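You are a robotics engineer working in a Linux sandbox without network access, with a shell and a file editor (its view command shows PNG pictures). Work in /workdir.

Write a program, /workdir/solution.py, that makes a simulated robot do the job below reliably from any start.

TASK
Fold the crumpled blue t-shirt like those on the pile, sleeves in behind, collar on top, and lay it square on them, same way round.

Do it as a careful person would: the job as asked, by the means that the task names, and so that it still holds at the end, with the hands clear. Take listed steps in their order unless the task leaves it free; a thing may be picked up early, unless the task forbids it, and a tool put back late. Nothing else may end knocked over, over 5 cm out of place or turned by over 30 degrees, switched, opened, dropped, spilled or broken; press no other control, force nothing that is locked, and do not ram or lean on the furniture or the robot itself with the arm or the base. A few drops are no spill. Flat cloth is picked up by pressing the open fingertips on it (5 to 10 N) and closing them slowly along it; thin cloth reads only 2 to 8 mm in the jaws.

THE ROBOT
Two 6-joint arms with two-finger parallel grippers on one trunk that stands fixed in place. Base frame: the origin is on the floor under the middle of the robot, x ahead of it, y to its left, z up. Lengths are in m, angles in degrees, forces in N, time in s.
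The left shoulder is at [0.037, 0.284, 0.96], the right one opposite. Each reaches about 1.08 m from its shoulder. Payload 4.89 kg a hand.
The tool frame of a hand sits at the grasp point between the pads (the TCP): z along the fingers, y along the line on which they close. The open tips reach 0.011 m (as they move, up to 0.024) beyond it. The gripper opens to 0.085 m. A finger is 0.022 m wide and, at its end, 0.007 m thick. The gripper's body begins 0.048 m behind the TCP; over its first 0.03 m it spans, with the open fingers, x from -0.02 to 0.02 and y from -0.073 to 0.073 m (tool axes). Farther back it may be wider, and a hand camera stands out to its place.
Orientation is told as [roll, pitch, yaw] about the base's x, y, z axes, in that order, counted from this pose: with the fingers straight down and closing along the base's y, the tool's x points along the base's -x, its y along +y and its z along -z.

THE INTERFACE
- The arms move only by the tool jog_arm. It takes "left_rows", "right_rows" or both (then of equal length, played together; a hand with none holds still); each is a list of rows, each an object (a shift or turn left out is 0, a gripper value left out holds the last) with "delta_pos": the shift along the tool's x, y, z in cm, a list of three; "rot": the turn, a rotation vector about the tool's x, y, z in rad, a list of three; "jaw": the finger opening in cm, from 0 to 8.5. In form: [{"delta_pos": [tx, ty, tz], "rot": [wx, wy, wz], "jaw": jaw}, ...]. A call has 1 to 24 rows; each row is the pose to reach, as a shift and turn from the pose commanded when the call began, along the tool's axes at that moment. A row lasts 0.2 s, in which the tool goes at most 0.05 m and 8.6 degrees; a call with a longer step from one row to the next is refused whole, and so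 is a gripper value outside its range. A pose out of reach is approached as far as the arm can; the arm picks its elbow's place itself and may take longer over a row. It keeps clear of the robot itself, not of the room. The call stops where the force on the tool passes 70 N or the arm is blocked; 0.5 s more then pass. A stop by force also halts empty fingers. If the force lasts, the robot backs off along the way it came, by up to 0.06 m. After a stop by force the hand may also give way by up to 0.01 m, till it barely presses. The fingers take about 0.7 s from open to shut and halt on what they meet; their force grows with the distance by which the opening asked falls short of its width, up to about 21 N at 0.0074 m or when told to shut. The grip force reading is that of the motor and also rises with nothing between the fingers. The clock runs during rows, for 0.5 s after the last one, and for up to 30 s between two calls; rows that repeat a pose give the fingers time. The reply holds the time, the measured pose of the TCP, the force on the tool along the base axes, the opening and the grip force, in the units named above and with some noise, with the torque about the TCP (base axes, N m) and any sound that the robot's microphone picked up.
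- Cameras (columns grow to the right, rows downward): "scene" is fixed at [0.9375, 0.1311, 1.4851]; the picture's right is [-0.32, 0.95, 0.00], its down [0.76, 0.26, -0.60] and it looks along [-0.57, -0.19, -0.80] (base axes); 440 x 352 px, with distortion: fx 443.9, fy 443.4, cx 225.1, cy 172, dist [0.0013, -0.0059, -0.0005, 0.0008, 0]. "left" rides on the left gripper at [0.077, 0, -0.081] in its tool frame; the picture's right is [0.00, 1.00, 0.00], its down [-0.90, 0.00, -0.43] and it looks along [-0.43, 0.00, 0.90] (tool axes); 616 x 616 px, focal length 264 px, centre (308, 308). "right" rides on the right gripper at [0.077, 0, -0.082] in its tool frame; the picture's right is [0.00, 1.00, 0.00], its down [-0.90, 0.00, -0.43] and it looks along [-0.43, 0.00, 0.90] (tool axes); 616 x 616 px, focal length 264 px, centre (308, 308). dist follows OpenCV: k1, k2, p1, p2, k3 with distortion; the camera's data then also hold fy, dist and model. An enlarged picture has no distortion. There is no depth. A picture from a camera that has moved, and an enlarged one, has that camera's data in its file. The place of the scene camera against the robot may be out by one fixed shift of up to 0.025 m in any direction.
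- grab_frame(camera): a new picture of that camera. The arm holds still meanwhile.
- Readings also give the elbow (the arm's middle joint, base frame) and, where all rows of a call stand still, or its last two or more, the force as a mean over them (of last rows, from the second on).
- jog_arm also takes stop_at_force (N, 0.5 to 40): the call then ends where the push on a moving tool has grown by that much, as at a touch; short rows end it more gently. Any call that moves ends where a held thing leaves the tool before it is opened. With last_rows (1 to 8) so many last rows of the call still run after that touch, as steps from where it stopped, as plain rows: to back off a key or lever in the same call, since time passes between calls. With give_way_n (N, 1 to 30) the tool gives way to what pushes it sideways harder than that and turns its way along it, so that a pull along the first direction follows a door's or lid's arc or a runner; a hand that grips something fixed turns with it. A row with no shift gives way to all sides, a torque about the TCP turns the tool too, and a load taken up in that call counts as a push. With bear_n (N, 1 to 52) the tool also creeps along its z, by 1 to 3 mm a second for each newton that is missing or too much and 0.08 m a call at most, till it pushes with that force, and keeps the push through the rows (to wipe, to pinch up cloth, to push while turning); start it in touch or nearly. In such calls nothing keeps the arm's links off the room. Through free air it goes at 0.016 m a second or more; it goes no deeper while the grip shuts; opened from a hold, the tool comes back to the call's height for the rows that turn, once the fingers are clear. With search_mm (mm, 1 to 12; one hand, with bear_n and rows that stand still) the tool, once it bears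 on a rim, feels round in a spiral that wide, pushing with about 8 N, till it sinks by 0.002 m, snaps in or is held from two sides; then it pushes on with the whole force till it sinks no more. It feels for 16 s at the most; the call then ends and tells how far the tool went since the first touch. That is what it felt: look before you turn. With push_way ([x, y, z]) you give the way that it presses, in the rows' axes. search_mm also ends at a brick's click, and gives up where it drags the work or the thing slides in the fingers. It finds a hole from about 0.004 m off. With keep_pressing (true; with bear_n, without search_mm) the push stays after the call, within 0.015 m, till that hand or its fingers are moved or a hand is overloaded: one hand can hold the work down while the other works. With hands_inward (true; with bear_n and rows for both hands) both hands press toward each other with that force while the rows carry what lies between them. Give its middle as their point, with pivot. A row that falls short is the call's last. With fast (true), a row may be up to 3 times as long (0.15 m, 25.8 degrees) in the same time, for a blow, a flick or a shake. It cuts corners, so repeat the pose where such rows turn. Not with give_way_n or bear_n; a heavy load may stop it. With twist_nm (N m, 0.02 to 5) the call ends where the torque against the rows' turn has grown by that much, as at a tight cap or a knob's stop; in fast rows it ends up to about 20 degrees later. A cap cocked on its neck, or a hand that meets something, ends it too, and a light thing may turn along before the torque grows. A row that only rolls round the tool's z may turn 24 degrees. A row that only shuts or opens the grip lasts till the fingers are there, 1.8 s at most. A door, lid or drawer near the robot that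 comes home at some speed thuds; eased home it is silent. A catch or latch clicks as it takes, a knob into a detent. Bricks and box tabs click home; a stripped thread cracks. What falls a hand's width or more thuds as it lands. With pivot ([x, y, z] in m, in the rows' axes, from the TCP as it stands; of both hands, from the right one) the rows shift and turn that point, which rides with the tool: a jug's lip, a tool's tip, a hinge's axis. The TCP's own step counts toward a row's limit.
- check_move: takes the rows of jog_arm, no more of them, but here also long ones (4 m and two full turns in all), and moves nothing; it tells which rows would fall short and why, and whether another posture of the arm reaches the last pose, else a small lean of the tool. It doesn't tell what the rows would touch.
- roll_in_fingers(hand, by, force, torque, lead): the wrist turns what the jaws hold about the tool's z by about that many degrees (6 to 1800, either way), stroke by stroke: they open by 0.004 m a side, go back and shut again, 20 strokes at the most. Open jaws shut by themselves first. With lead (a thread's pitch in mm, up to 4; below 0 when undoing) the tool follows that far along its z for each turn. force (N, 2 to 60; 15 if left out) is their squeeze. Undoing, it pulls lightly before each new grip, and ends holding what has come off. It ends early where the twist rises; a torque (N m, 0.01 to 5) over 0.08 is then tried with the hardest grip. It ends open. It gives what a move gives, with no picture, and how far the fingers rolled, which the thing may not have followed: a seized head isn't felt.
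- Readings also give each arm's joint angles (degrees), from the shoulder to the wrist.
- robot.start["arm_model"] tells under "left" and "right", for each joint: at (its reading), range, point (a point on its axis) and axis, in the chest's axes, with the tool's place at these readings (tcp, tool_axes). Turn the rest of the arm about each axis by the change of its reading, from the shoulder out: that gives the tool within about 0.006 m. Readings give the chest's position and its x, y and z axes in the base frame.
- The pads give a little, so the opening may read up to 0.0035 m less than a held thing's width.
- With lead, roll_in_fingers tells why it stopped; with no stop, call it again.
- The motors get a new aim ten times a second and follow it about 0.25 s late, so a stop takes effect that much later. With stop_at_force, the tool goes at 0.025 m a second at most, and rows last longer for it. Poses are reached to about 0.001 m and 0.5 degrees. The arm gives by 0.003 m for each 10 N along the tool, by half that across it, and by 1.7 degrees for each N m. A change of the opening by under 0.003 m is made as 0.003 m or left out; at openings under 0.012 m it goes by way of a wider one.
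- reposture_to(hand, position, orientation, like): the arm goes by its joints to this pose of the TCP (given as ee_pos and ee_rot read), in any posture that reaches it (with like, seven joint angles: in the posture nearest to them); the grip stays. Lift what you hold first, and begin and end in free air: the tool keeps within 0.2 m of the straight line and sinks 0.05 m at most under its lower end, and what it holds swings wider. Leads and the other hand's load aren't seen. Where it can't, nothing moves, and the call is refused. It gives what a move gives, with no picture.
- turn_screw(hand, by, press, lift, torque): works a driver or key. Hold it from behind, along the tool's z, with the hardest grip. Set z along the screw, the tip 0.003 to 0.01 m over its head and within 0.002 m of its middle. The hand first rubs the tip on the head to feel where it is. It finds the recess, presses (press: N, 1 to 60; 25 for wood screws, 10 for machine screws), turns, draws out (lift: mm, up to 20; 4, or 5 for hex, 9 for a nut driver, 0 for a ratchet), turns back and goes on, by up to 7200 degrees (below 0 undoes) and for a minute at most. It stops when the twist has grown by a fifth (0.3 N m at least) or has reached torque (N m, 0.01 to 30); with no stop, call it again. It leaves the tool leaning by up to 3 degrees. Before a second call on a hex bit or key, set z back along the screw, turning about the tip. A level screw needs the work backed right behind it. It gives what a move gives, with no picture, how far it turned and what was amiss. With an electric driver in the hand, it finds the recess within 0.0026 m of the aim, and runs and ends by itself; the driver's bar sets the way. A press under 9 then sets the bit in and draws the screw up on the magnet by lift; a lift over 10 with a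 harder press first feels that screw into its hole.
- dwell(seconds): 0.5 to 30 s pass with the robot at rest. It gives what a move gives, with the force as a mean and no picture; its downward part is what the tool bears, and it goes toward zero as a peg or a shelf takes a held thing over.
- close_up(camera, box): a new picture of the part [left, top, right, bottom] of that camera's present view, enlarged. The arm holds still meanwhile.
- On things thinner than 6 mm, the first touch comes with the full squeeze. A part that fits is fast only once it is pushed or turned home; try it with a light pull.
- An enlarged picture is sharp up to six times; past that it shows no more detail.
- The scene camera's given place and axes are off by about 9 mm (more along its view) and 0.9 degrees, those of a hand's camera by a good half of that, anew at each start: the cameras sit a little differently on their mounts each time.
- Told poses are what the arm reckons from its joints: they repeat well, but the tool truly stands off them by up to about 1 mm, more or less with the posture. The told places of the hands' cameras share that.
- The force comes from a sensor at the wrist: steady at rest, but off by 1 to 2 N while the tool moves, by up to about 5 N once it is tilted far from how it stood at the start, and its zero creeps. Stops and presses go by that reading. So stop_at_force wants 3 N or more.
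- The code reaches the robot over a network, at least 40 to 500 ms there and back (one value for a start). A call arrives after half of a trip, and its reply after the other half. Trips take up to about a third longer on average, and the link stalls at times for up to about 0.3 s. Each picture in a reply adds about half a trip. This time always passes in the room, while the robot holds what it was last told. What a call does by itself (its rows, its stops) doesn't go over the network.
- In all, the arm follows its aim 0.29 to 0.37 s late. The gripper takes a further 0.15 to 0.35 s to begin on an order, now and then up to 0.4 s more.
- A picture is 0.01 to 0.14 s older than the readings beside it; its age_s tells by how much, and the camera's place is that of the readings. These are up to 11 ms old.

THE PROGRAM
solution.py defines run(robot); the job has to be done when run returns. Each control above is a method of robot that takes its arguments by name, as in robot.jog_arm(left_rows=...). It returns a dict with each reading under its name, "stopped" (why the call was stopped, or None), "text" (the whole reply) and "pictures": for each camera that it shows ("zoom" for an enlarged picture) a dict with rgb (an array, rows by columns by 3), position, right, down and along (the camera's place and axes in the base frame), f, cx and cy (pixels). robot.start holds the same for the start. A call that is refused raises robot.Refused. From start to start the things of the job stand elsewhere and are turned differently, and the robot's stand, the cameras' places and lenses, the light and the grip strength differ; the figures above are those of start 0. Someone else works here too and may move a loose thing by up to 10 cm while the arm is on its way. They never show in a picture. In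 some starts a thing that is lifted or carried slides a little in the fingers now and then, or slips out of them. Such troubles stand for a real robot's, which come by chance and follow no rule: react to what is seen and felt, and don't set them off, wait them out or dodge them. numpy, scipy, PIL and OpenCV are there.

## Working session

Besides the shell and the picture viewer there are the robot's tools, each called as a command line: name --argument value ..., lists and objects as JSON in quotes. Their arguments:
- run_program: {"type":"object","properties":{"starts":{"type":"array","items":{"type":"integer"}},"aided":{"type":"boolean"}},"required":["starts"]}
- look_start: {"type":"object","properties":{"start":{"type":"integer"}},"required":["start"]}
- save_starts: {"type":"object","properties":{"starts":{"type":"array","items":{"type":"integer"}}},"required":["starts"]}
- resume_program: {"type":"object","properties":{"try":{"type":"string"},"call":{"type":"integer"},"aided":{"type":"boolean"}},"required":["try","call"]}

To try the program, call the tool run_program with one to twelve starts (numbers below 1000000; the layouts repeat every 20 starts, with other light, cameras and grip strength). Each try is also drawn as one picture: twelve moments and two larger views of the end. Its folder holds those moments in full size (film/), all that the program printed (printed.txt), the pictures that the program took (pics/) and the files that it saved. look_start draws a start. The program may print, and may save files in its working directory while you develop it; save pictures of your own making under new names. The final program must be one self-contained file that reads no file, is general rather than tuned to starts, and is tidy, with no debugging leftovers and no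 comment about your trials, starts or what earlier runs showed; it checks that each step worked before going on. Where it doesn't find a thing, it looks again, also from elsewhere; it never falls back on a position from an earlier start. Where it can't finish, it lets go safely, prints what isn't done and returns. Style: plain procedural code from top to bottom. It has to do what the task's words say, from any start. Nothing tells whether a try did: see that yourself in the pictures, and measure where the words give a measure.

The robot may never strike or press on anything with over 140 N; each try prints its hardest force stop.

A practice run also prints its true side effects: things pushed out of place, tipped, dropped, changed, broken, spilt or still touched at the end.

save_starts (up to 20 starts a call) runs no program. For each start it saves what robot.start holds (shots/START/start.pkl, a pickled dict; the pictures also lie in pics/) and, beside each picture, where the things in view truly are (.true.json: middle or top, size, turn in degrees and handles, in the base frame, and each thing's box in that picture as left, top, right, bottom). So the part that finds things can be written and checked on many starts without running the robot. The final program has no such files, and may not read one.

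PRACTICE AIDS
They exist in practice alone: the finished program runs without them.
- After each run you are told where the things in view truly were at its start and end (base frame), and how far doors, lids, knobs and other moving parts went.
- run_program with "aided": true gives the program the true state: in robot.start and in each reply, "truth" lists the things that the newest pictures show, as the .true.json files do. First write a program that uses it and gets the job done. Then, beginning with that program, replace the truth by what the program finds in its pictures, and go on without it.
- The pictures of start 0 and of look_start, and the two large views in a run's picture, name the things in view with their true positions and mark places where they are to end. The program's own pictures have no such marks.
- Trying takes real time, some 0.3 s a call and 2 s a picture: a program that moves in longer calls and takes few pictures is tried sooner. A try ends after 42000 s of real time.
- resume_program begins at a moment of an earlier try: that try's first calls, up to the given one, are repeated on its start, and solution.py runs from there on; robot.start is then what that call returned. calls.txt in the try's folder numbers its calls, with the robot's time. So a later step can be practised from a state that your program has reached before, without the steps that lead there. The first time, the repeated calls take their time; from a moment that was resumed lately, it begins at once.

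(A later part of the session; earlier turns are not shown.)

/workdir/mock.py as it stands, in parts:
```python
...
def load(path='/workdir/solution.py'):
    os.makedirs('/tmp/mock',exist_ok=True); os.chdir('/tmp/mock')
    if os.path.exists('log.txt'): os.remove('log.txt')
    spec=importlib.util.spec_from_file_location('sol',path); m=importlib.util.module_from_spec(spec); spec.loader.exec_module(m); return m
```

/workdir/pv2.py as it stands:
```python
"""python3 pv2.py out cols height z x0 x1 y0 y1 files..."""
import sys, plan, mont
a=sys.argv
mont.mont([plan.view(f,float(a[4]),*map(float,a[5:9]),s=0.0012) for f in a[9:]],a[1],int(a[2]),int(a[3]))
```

run_program --starts '[60,61,62,63,64,65,66,67,68,69,70,71]'

```text
start 60: the program ran to its end; ended at 933 s after 346 calls; force stops 1, the hardest at 83 N; side effects: none; picture: runs/028_start60/film.png
truly, at the start (base frame, m): blue work t-shirt middle [0.759, -0.07, 0.779], its own corners (two of the hem, then the upper outer ends) [[0.64, -0.013, 0.742], [0.715, -0.046, 0.742], [0.74, -0.136, 0.741], [0.692, 0.059, 0.741]], the middle of its top edge [0.879, -0.091, 0.742], 14% lying open
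truly, at the end (base frame, m): blue work t-shirt middle [0.669, 0.555, 0.79], its own corners (two of the hem, then the upper outer ends) [[0.787, 0.586, 0.781], [0.802, 0.5, 0.781], [0.715, 0.563, 0.784], [0.735, 0.535, 0.78]], the middle of its top edge [0.863, 0.564, 0.781], 31% lying open
Attempt 1 fell short: the shirt is not folded about its middle.
The shirt lies folded on the pile.

start 61: the program ran to its end; ended at 378 s after 135 calls; force stops 0; side effects: none; picture: runs/028_start61/film.png
truly, at the start (base frame, m): blue work t-shirt middle [0.759, -0.07, 0.779], its own corners (two of the hem, then the upper outer ends) [[0.64, -0.013, 0.742], [0.715, -0.046, 0.742], [0.74, -0.136, 0.741], [0.692, 0.059, 0.741]], the middle of its top edge [0.879, -0.091, 0.742], 14% lying open
truly, at the end (base frame, m): blue work t-shirt middle [0.684, 0.597, 0.79], its own corners (two of the hem, then the upper outer ends) [[0.807, 0.682, 0.781], [0.839, 0.595, 0.784], [0.726, 0.563, 0.787], [0.737, 0.579, 0.78]], the middle of its top edge [0.86, 0.633, 0.781], 30% lying open
The shirt lies folded on the pile.

start 62: the program ran to its end; ended at 360 s after 136 calls; force stops 0; side effects: none; picture: runs/028_start62/film.png
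truly, at the start (base frame, m): blue work t-shirt middle [0.759, -0.069, 0.779], its own corners (two of the hem, then the upper outer ends) [[0.64, -0.013, 0.742], [0.715, -0.046, 0.742], [0.74, -0.135, 0.741], [0.692, 0.059, 0.741]], the middle of its top edge [0.879, -0.091, 0.742], 14% lying open
truly, at the end (base frame, m): blue work t-shirt middle [0.67, 0.596, 0.791], its own corners (two of the hem, then the upper outer ends) [[0.816, 0.668, 0.781], [0.773, 0.563, 0.781], [0.699, 0.613, 0.784], [0.74, 0.577, 0.782]], the middle of its top edge [0.855, 0.554, 0.781], 30% lying open
The shirt lies folded on the pile.

start 63: the program ran to its end; ended at 1016 s after 392 calls; force stops 0; side effects: none; picture: runs/028_start63/film.png
truly, at the start (base frame, m): blue work t-shirt middle [0.759, -0.07, 0.779], its own corners (two of the hem, then the upper outer ends) [[0.64, -0.013, 0.742], [0.715, -0.046, 0.742], [0.74, -0.136, 0.741], [0.692, 0.059, 0.741]], the middle of its top edge [0.879, -0.091, 0.742], 14% lying open
truly, at the end (base frame, m): blue work t-shirt middle [0.655, 0.579, 0.79], its own corners (two of the hem, then the upper outer ends) [[0.666, 0.574, 0.78], [0.777, 0.46, 0.785], [0.718, 0.565, 0.792], [0.733, 0.575, 0.783]], the middle of its top edge [0.877, 0.598, 0.789], 33% lying open
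truly, parts that move: crane pump handle turns from 0 (shut) to 40 (open) degrees: -0 at the start, -0 to -0 on the way, -0 at the end
Attempt 1 fell short: the folded shirt is creased.
The shirt lies folded on the pile.

start 64: the program ran to its end; ended at 333 s after 126 calls; force stops 0; side effects: none; picture: runs/028_start64/film.png
truly, at the start (base frame, m): blue work t-shirt middle [0.759, -0.069, 0.779], its own corners (two of the hem, then the upper outer ends) [[0.64, -0.013, 0.742], [0.715, -0.046, 0.742], [0.74, -0.135, 0.741], [0.692, 0.059, 0.741]], the middle of its top edge [0.879, -0.091, 0.742], 14% lying open; folded work t-shirt middle [0.697, 0.54, 0.769], turned -93.0 degrees; folded work t-shirt middle [0.689, 0.538, 0.749], turned -95.0 degrees
truly, at the end (base frame, m): blue work t-shirt middle [0.673, 0.532, 0.79], its own corners (two of the hem, then the upper outer ends) [[0.802, 0.571, 0.782], [0.79, 0.475, 0.781], [0.706, 0.538, 0.784], [0.764, 0.519, 0.782]], the middle of its top edge [0.866, 0.515, 0.781], 31% lying open
truly, parts that move: crane pump handle turns from 0 (shut) to 40 (open) degrees: -0 at the start, -0 to -0 on the way, -0 at the end
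The shirt lies folded on the pile.

start 65: the program ran to its end; ended at 369 s after 127 calls; force stops 0; side effects: none; picture: runs/028_start65/film.png
truly, at the start (base frame, m): blue work t-shirt middle [0.759, -0.069, 0.779], its own corners (two of the hem, then the upper outer ends) [[0.64, -0.013, 0.742], [0.715, -0.046, 0.742], [0.74, -0.135, 0.741], [0.692, 0.059, 0.741]], the middle of its top edge [0.879, -0.091, 0.742], 14% lying open
truly, at the end (base frame, m): blue work t-shirt middle [0.678, 0.609, 0.79], its own corners (two of the hem, then the upper outer ends) [[0.798, 0.71, 0.781], [0.808, 0.613, 0.78], [0.73, 0.637, 0.786], [0.737, 0.594, 0.78]], the middle of its top edge [0.852, 0.669, 0.781], 30% lying open
truly, parts that move: crane pump handle turns from 0 (shut) to 40 (open) degrees: -0 at the start, -0 to -0 on the way, -0 at the end
The shirt lies folded on the pile.

start 66: the program ran to its end; ended at 394 s after 137 calls; force stops 0; side effects: none; picture: runs/028_start66/film.png
truly, at the start (base frame, m): blue work t-shirt middle [0.759, -0.069, 0.779], its own corners (two of the hem, then the upper outer ends) [[0.64, -0.013, 0.742], [0.715, -0.046, 0.742], [0.74, -0.135, 0.741], [0.692, 0.059, 0.741]], the middle of its top edge [0.879, -0.091, 0.742], 14% lying open
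truly, at the end (base frame, m): blue work t-shirt middle [0.695, 0.551, 0.79], its own corners (two of the hem, then the upper outer ends) [[0.837, 0.657, 0.781], [0.793, 0.567, 0.782], [0.743, 0.532, 0.786], [0.733, 0.55, 0.787]], the middle of its top edge [0.883, 0.561, 0.781], 31% lying open
The shirt lies folded on the pile.

start 67: the program ran to its end; ended at 356 s after 137 calls; force stops 1, the hardest at 87 N; side effects: none; picture: runs/028_start67/film.png
truly, at the start (base frame, m): blue work t-shirt middle [0.759, -0.07, 0.779], its own corners (two of the hem, then the upper outer ends) [[0.64, -0.013, 0.742], [0.715, -0.046, 0.742], [0.74, -0.136, 0.741], [0.692, 0.059, 0.741]], the middle of its top edge [0.879, -0.091, 0.742], 14% lying open
truly, at the end (base frame, m): blue work t-shirt middle [0.671, 0.541, 0.791], its own corners (two of the hem, then the upper outer ends) [[0.694, 0.546, 0.78], [0.77, 0.489, 0.785], [0.748, 0.548, 0.791], [0.762, 0.556, 0.78]], the middle of its top edge [0.886, 0.571, 0.78], 33% lying open
truly, parts that move: crane pump handle turns from 0 (shut) to 40 (open) degrees: -0 at the start, -0 to -0 on the way, -0 at the end
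The shirt lies folded on the pile.

start 68: the program ran to its end; ended at 314 s after 123 calls; force stops 0; side effects: none; picture: runs/028_start68/film.png
truly, at the start (base frame, m): blue work t-shirt middle [0.759, -0.069, 0.779], its own corners (two of the hem, then the upper outer ends) [[0.64, -0.013, 0.742], [0.715, -0.046, 0.742], [0.74, -0.135, 0.741], [0.692, 0.059, 0.741]], the middle of its top edge [0.879, -0.091, 0.742], 14% lying open; folded work t-shirt middle [0.694, 0.512, 0.769], turned -91.0 degrees; folded work t-shirt middle [0.686, 0.51, 0.749], turned -94.0 degrees
truly, at the end (base frame, m): blue work t-shirt middle [0.665, 0.512, 0.792], its own corners (two of the hem, then the upper outer ends) [[0.682, 0.533, 0.784], [0.784, 0.472, 0.788], [0.733, 0.497, 0.791], [0.715, 0.514, 0.78]], the middle of its top edge [0.865, 0.528, 0.781], 32% lying open
truly, parts that move: crane pump handle turns from 0 (shut) to 40 (open) degrees: -0 at the start, -0 to -0 on the way, -0 at the end
The shirt lies folded on the pile.

start 69: the program ran to its end; ended at 985 s after 386 calls; force stops 0; side effects: none; picture: runs/028_start69/film.png
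truly, at the start (base frame, m): blue work t-shirt middle [0.759, -0.069, 0.779], its own corners (two of the hem, then the upper outer ends) [[0.64, -0.013, 0.742], [0.715, -0.046, 0.742], [0.74, -0.135, 0.741], [0.692, 0.059, 0.741]], the middle of its top edge [0.879, -0.091, 0.742], 14% lying open
truly, at the end (base frame, m): blue work t-shirt middle [0.667, 0.56, 0.79], its own corners (two of the hem, then the upper outer ends) [[0.789, 0.587, 0.781], [0.786, 0.521, 0.782], [0.703, 0.549, 0.791], [0.756, 0.533, 0.781]], the middle of its top edge [0.857, 0.571, 0.781], 30% lying open
truly, parts that move: crane pump handle turns from 0 (shut) to 40 (open) degrees: -0 at the start, -0 to -0 on the way, -0 at the end
Attempt 1 fell short: the cloth slipped out of the fingers.
Attempt 2 fell short: the cloth lies out of reach.
Attempt 3 fell short: the shirt does not lie over the middle of the pile.
The shirt lies folded on the pile.

start 70: the program ran to its end; ended at 367 s after 136 calls; force stops 0; side effects: none; picture: runs/028_start70/film.png
truly, at the start (base frame, m): blue work t-shirt middle [0.759, -0.07, 0.779], its own corners (two of the hem, then the upper outer ends) [[0.64, -0.013, 0.742], [0.715, -0.046, 0.742], [0.74, -0.136, 0.741], [0.692, 0.059, 0.741]], the middle of its top edge [0.879, -0.091, 0.742], 14% lying open
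truly, at the end (base frame, m): blue work t-shirt middle [0.681, 0.529, 0.791], its own corners (two of the hem, then the upper outer ends) [[0.822, 0.587, 0.782], [0.788, 0.5, 0.781], [0.724, 0.498, 0.78], [0.717, 0.5, 0.788]], the middle of its top edge [0.873, 0.528, 0.781], 30% lying open
truly, parts that move: crane pump handle turns from 0 (shut) to 40 (open) degrees: -0 at the start, -0 to -0 on the way, -0 at the end
The shirt lies folded on the pile.

start 71: the program ran to its end; ended at 855 s after 312 calls; force stops 0; side effects: none; picture: runs/028_start71/film.png
truly, at the start (base frame, m): blue work t-shirt middle [0.759, -0.07, 0.779], its own corners (two of the hem, then the upper outer ends) [[0.64, -0.013, 0.742], [0.715, -0.046, 0.742], [0.74, -0.136, 0.741], [0.692, 0.059, 0.741]], the middle of its top edge [0.879, -0.091, 0.742], 14% lying open
truly, at the end (base frame, m): blue work t-shirt middle [0.684, 0.565, 0.791], its own corners (two of the hem, then the upper outer ends) [[0.755, 0.522, 0.789], [0.816, 0.469, 0.785], [0.734, 0.563, 0.791], [0.769, 0.521, 0.781]], the middle of its top edge [0.886, 0.607, 0.781], 32% lying open
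truly, parts that move: crane pump handle turns from 0 (shut) to 40 (open) degrees: -0 at the start, -0 to -0 on the way, -0 at the end
Attempt 1 fell short: the folded shirt is creased.
The shirt lies folded on the pile.
```

```bash
cd /workdir; for d in runs/028_*; do mkdir -p keep/$(basename $d); cp -r $d/pics keep/$(basename $d)/; done; for d in runs/028_*; do echo == $d; cat $d/printed.txt; tail -1 $d/calls.txt | cut -c1-120; done
```

```text
== runs/028_start60
Attempt 1 fell short: the shirt is not folded about its middle.
The shirt lies folded on the pile.
346 933.0 s grab_frame
== runs/028_start61
The shirt lies folded on the pile.
135 377.5 s grab_frame
== runs/028_start62
The shirt lies folded on the pile.
136 360.1 s grab_frame
== runs/028_start63
Attempt 1 fell short: the folded shirt is creased.
The shirt lies folded on the pile.
392 1016.1 s grab_frame
== runs/028_start64
The shirt lies folded on the pile.
126 332.5 s grab_frame
== runs/028_start65
The shirt lies folded on the pile.
127 368.7 s grab_frame
== runs/028_start66
The shirt lies folded on the pile.
137 394.1 s grab_frame
== runs/028_start67
The shirt lies folded on the pile.
137 355.8 s grab_frame
== runs/028_start68
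The shirt lies folded on the pile.
123 313.9 s grab_frame
== runs/028_start69
Attempt 1 fell short: the cloth slipped out of the fingers.
Attempt 2 fell short: the cloth lies out of reach.
Attempt 3 fell short: the shirt does not lie over the middle of the pile.
The shirt lies folded on the pile.
386 984.5 s grab_frame
== runs/028_start70
The shirt lies folded on the pile.
136 367.1 s grab_frame
== runs/028_start71
Attempt 1 fell short: the folded shirt is creased.
The shirt lies folded on the pile.
312 855.3 s grab_frame
```

```bash
cd /workdir; L=""; for s in 60 61 62 63 64 65 66 67 68 69 70 71; do f=$(ls keep/028_start$s/pics/*left.png | tail -1); L="$L $f"; done; echo $L; python3 pv2.py v/a.jpg 4 480 0.79 0.46 0.92 0.33 0.81 $L; python3 -W ignore meas.py 028
```

```text
keep/028_start60/pics/399_left.png keep/028_start61/pics/171_left.png keep/028_start62/pics/171_left.png keep/028_start63/pics/447_left.png keep/028_start64/pics/158_left.png keep/028_start65/pics/163_left.png keep/028_start66/pics/174_left.png keep/028_start67/pics/172_left.png keep/028_start68/pics/157_left.png keep/028_start69/pics/438_left.png keep/028_start70/pics/171_left.png keep/028_start71/pics/363_left.png
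60 pile 0.275 x 0.359  packet +15 x  +7 mm  edges l/r/near/far  +8  +7  -2  +9  jut 6  collar  +0  turn +1.0  creases 41
61 pile 0.272 x 0.356  packet +20 x  -4 mm  edges l/r/near/far +14  +5  -9  +5  jut 7  collar  -5  turn +0.0  creases 28
62 pile 0.273 x 0.356  packet +20 x  +0 mm  edges l/r/near/far +13  +6  +0  -1  jut 4  collar -26  turn -2.7  creases 59
63 pile 0.271 x 0.353  packet +20 x +33 mm  edges l/r/near/far +12  +7 +17 +16  jut 6  collar  +6  turn -2.2  creases 78
64 pile 0.270 x 0.350  packet +11 x  +8 mm  edges l/r/near/far  +0 +11  +3  +5  jut 4  collar  -5  turn -0.8  creases 87
65 pile 0.270 x 0.354  packet +16 x  +0 mm  edges l/r/near/far +12  +4  -9  +9  jut 6  collar +10  turn +1.1  creases 68
66 pile 0.269 x 0.352  packet +23 x  -2 mm  edges l/r/near/far +10 +13  -5  +2  jut 8  collar  +0  turn -1.5  creases 76
67 pile 0.267 x 0.350  packet +13 x +33 mm  edges l/r/near/far  +6  +6 +15 +18  jut 5  collar +16  turn +0.0  creases 24
68 pile 0.270 x 0.351  packet +19 x +16 mm  edges l/r/near/far +11  +7  +6  +9  jut 6  collar +16  turn +2.0  creases 33
69 pile 0.265 x 0.347  packet +15 x  +4 mm  edges l/r/near/far  +8  +6  +2  +1  jut 4  collar  -3  turn -0.9  creases 20
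70 pile 0.274 x 0.357  packet +11 x  +6 mm  edges l/r/near/far  +4  +6  -1  +7  jut 5  collar  +6  turn -0.1  creases 65
71 pile 0.269 x 0.352  packet +19 x +14 mm  edges l/r/near/far +10  +8  +0 +13  jut 6  collar  +1  turn -0.9  creases 28
```

View /workdir/v/a.jpg

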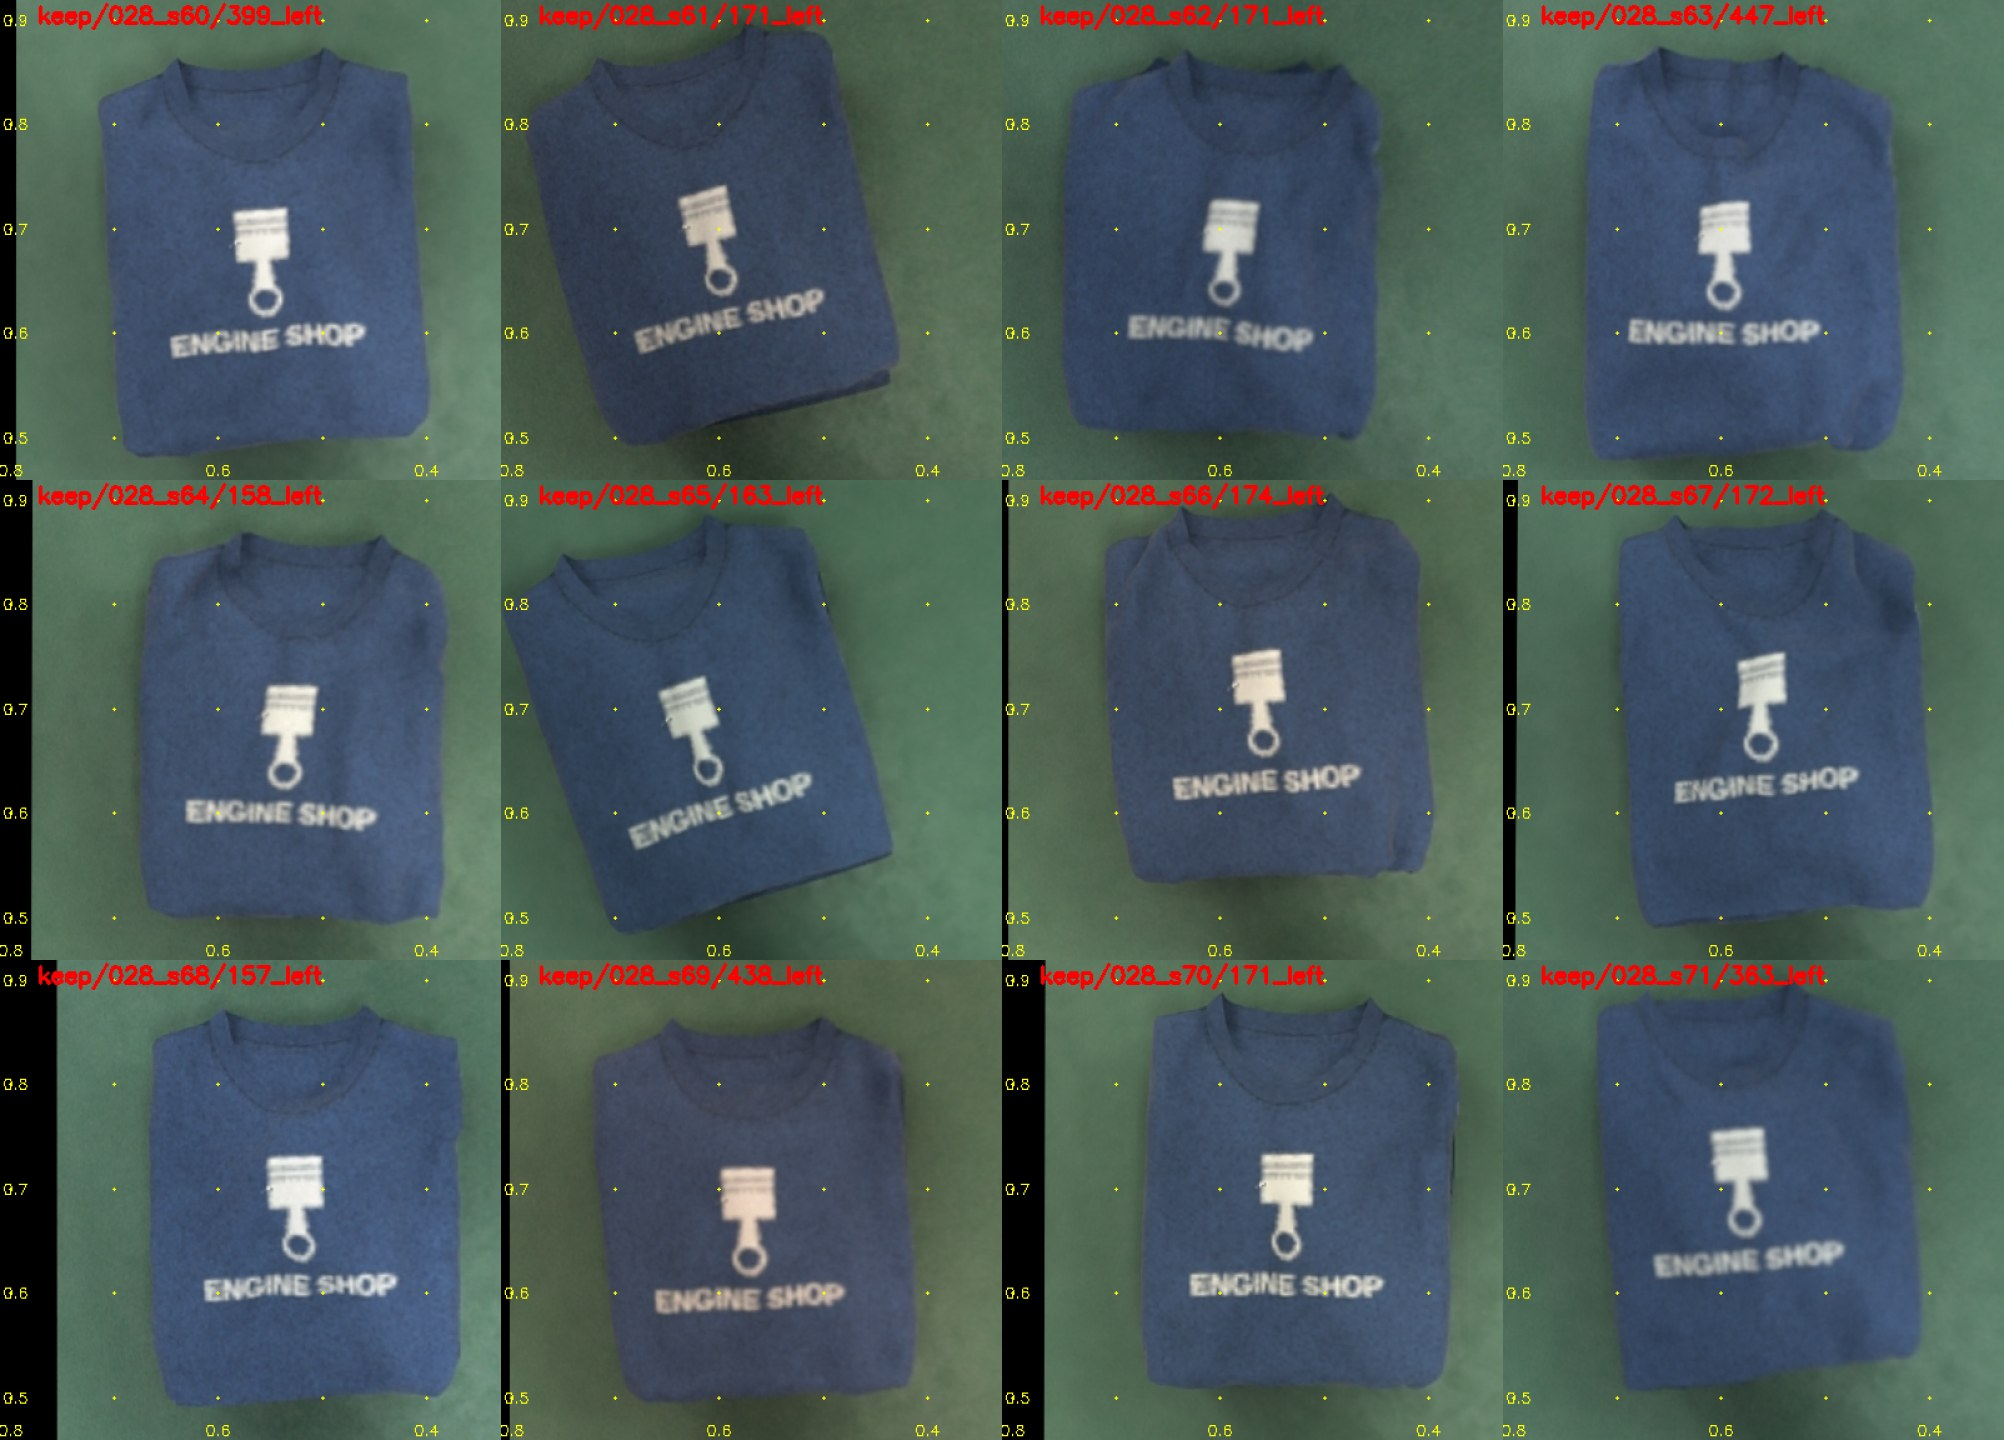

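```bash
cd /workdir; cat meas.py; for s in 0 4 8 13; do for f in shots/$s/pics/*.true.json; do python3 - "$f" <<'E'
import json,sys
d=json.load(open(sys.argv[1]))
items=d if isinstance(d,list) else d.get('things',d)
for t in (items if isinstance(items,list) else items.values()):
    if isinstance(t,dict) and 'folded' in str(t.get('name','')): print(sys.argv[1],t)
E
done; done
```

```text
"""End packet against the bare pile, both from the left camera's top views, in the pile's frame."""
import mock,util,glob,numpy as np,sys,cv2
m=mock.load('/workdir/solution.py'); m.mark=lambda *a:None; m.shape=lambda:None
def box(P):
    l,r=[np.array([(s*P[np.abs(P[:,0]-u)<0.003,1]).max(initial=0) for u in np.arange(-0.14,0.13,0.004)]) for s in (1,-1)]
    n=np.array([(-P[np.abs(P[:,1]-v)<0.003,0]).max(initial=0) for v in np.arange(-0.11,0.11,0.004)])
    return np.array([np.median(l),np.median(r),np.median(n),P[:,0].max()]),max((e.max()-np.median(e)) for e in (l,r,n))
for d in sorted(glob.glob(f'/workdir/keep/{sys.argv[1]}_start*')):
    fs=sorted(glob.glob(d+'/pics/*left.png')); pics=[util.loadpic(f) for f in fs]
    k=max(i for i,p in enumerate(pics) if p['position'][1]<0.37 and p['position'][0]<0.64)-1
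    cloth,white=m.survey(pics[k-5],m.PILE_TOP)
    f=[m.fit_outline(cloth,m.FOLDED,l['frame'],0.015,4) for l in m.prints(white)][0][0]; pile=(m.spot(f,m.MIDDLE,0),f[1]); m.note_pile(pile)
    c0,w0=m.survey(pics[1],m.PILE_TOP-0.005)
    f0=[m.fit_outline(c0,m.FOLDED,l['frame'],0.015,4) for l in m.prints(w0)][0][0]; home=(m.spot(f0,m.MIDDLE,0),f0[1])
    P0=m.local(home,m.GRID[c0]); b0,_=box(P0[(abs(P0)<(0.22,0.18)).all(1)])
    c1,w1=m.survey(pics[k],m.PILE_TOP+0.02); b1,out=box(m.local(pile,m.GRID[m.pieces(c1)[0]]))
    fr=m.prints(m.survey(pics[k],m.PILE_TOP+0.012)[1])[0]['frame']; L=m.dark_lines(pics[k],m.PILE_TOP+0.005)
    col=m.local(pile,m.find_collar(L,fr))[1]-(b1[0]-b1[1])/2
    from scipy import ndimage
    c2,w2=m.survey(pics[k],m.PILE_TOP+0.005); plain=ndimage.binary_erosion(m.pieces(c2)[0],iterations=8)&~ndimage.binary_dilation(w2,iterations=6)
    e=1000*(b1-b0)
    print(d.split('start')[-1],'pile %.3f x %.3f'%(b0[0]+b0[1],b0[2]+b0[3]),' packet %+3d x %+3d mm'%(e[0]+e[1],e[2]+e[3]),' edges l/r/near/far %+3d %+3d %+3d %+3d'%tuple(e),' jut %d'%(1000*out),' collar %+3d'%(1000*col),' turn %+.1f'%(fr[1]-pile[1]),' creases',(L[plain]>0.1).sum())
shots/4/pics/000_left.true.json {'name': 'folded work t-shirt', 'centre': [0.697, 0.54, 0.769], 'size': [0.286, 0.372, 0.02], 'yaw': -93.0, 'tilt': 0, 'foot_top_z': [0.76, 0.779], 'box': [412, 202, 616, 419]}
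shots/4/pics/000_left.true.json {'name': 'folded work t-shirt', 'centre': [0.689, 0.538, 0.749], 'size': [0.286, 0.372, 0.02], 'yaw': -95.0, 'tilt': 0, 'foot_top_z': [0.736, 0.762], 'box': [400, 189, 616, 391]}
shots/4/pics/000_right.true.json {'name': 'folded work t-shirt', 'centre': [0.697, 0.54, 0.769], 'size': [0.286, 0.372, 0.02], 'yaw': -93.0, 'tilt': 0, 'foot_top_z': [0.76, 0.779], 'box': [553, 349, 616, 458]}
shots/4/pics/000_right.true.json {'name': 'folded work t-shirt', 'centre': [0.689, 0.538, 0.749], 'size': [0.286, 0.372, 0.02], 'yaw': -95.0, 'tilt': 0, 'foot_top_z': [0.736, 0.762], 'box': [547, 332, 616, 441]}
shots/4/pics/000_scene.true.json {'name': 'folded work t-shirt', 'centre': [0.697, 0.54, 0.769], 'size': [0.286, 0.372, 0.02], 'yaw': -93.0, 'tilt': 0, 'foot_top_z': [0.76, 0.779], 'box': [401, 184, 455, 275]}
shots/4/pics/000_scene.true.json {'name': 'folded work t-shirt', 'centre': [0.689, 0.538, 0.749], 'size': [0.286, 0.372, 0.02], 'yaw': -95.0, 'tilt': 0, 'foot_top_z': [0.736, 0.762], 'box': [400, 191, 455, 291]}
```

```bash
cd /workdir; cat stg.sh; for s in 60 67; do grep -n -i "stop" runs/028_start$s/calls.txt | grep -v stop_at_force | head; done; head -5 runs/028_start67/calls.txt | cut -c1-200; ls runs/028_start67; cat runs/028_start67/calls.txt | cut -c1-100 | sed -n 70,137p
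```

```text
#!/bin/sh
# usage: stg.sh out run starts... ; last-7..last-4 left pictures = after lay_front, after cross, after left tuck, after right tuck
out=$1; r=$2; shift; shift
fs=""
for s in "$@"; do fs="$fs $(ls keep/${r}_start$s/pics/*left.png | tail -7 | head -4 | tr '\n' ' ')"; done
python3 pv2.py $out 4 400 0.785 0.36 0.90 -0.02 0.70 $fs
1 1.4 s jog_arm
2 2.9 s jog_arm
3 5.5 s jog_arm
4 5.6 s grab_frame
5 7.8 s jog_arm
calls.txt
film
film.png
pics
printed.txt
solution.py
70 183.1 s jog_arm
71 188.9 s jog_arm
72 190.3 s jog_arm
73 191.5 s jog_arm
74 192.5 s jog_arm
75 194.3 s jog_arm
76 196.1 s jog_arm
77 198.9 s jog_arm
78 204.7 s jog_arm
79 206.5 s jog_arm
80 212.3 s jog_arm
81 213.9 s jog_arm
82 215.6 s jog_arm
83 216.6 s jog_arm
84 219.8 s jog_arm
85 223.5 s jog_arm
86 229.8 s jog_arm
87 231.4 s jog_arm
88 232.6 s jog_arm
89 235.3 s jog_arm
90 237.4 s jog_arm
91 237.6 s grab_frame
92 242.4 s jog_arm
93 244.9 s jog_arm
94 247.3 s jog_arm
95 250.5 s jog_arm
96 256.3 s jog_arm
97 259.0 s jog_arm
98 260.4 s jog_arm
99 261.4 s jog_arm
100 264.7 s jog_arm
101 268.6 s jog_arm
102 271.5 s jog_arm
103 272.8 s jog_arm
104 275.6 s jog_arm
105 278.1 s jog_arm
106 278.3 s grab_frame
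107 282.1 s jog_arm
108 284.7 s jog_arm
109 287.1 s jog_arm
110 290.9 s jog_arm
111 296.7 s jog_arm
112 298.8 s jog_arm
113 304.6 s jog_arm
114 306.1 s jog_arm
115 307.5 s jog_arm
116 308.5 s jog_arm
117 312.7 s jog_arm
118 316.2 s jog_arm
119 317.8 s jog_arm
120 319.0 s jog_arm
121 320.9 s jog_arm
122 322.6 s jog_arm
123 326.8 s jog_arm
124 330.8 s jog_arm
125 333.1 s jog_arm
126 333.2 s grab_frame
127 334.6 s jog_arm
128 334.8 s grab_frame
129 337.6 s jog_arm
130 341.8 s jog_arm
131 344.1 s jog_arm
132 344.2 s grab_frame
133 346.6 s jog_arm
134 350.0 s jog_arm
135 353.4 s jog_arm
136 355.6 s jog_arm
137 355.8 s grab_frame
```

```bash
cd /workdir; python3 -W ignore meas.py 024; sh stg.sh v/a.jpg 028 63 67 68 71; ls runs/028_start67/film
```

```text
48 pile 0.265 x 0.345  packet +14 x  +0 mm  edges l/r/near/far  +0 +14  -1  +1  jut 5  collar +19  turn +1.0  creases 47
49 pile 0.273 x 0.357  packet +12 x  -8 mm  edges l/r/near/far +20  -7 -13  +4  jut 6  collar -22  turn -1.4  creases 339
50 pile 0.271 x 0.353  packet +20 x +14 mm  edges l/r/near/far +15  +5 +11  +3  jut 6  collar  +0  turn -0.9  creases 322
51 pile 0.274 x 0.357  packet +14 x  -4 mm  edges l/r/near/far  +0 +13  -6  +2  jut 4  collar  +9  turn +2.2  creases 47
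52 pile 0.272 x 0.354  packet +13 x  +2 mm  edges l/r/near/far +13  +0  +0  +2  jut 6  collar  -4  turn -1.0  creases 39
53 pile 0.266 x 0.348  packet +16 x  +3 mm  edges l/r/near/far  +7  +8  +0  +4  jut 4  collar  +9  turn -0.4  creases 39
54 pile 0.272 x 0.355  packet +15 x  -4 mm  edges l/r/near/far  +2 +12  +6 -10  jut 10  collar  -3  turn +0.0  creases 268
55 pile 0.270 x 0.353  packet +13 x  +4 mm  edges l/r/near/far  +7  +5  +0  +3  jut 3  collar  +5  turn -0.1  creases 61
56 pile 0.273 x 0.355  packet +17 x  +0 mm  edges l/r/near/far  +7  +9  -6  +6  jut 2  collar  +1  turn +0.2  creases 64
57 pile 0.273 x 0.356  packet +19 x  -7 mm  edges l/r/near/far +13  +6  -8  +1  jut 5  collar  +3  turn +0.1  creases 44
58 pile 0.276 x 0.363  packet +17 x  +4 mm  edges l/r/near/far  +1 +15  -2  +6  jut 8  collar  +7  turn +0.5  creases 21
59 pile 0.271 x 0.355  packet +16 x +10 mm  edges l/r/near/far  -2 +19  +2  +7  jut 7  collar  +8  turn -1.3  creases 83
00_0s.png
01_16s.png
02_41s.png
03_64s.png
04_87s.png
05_107s.png
06_143s.png
07_175s.png
08_212s.png
09_251s.png
10_316s.png
11_356s.png
```

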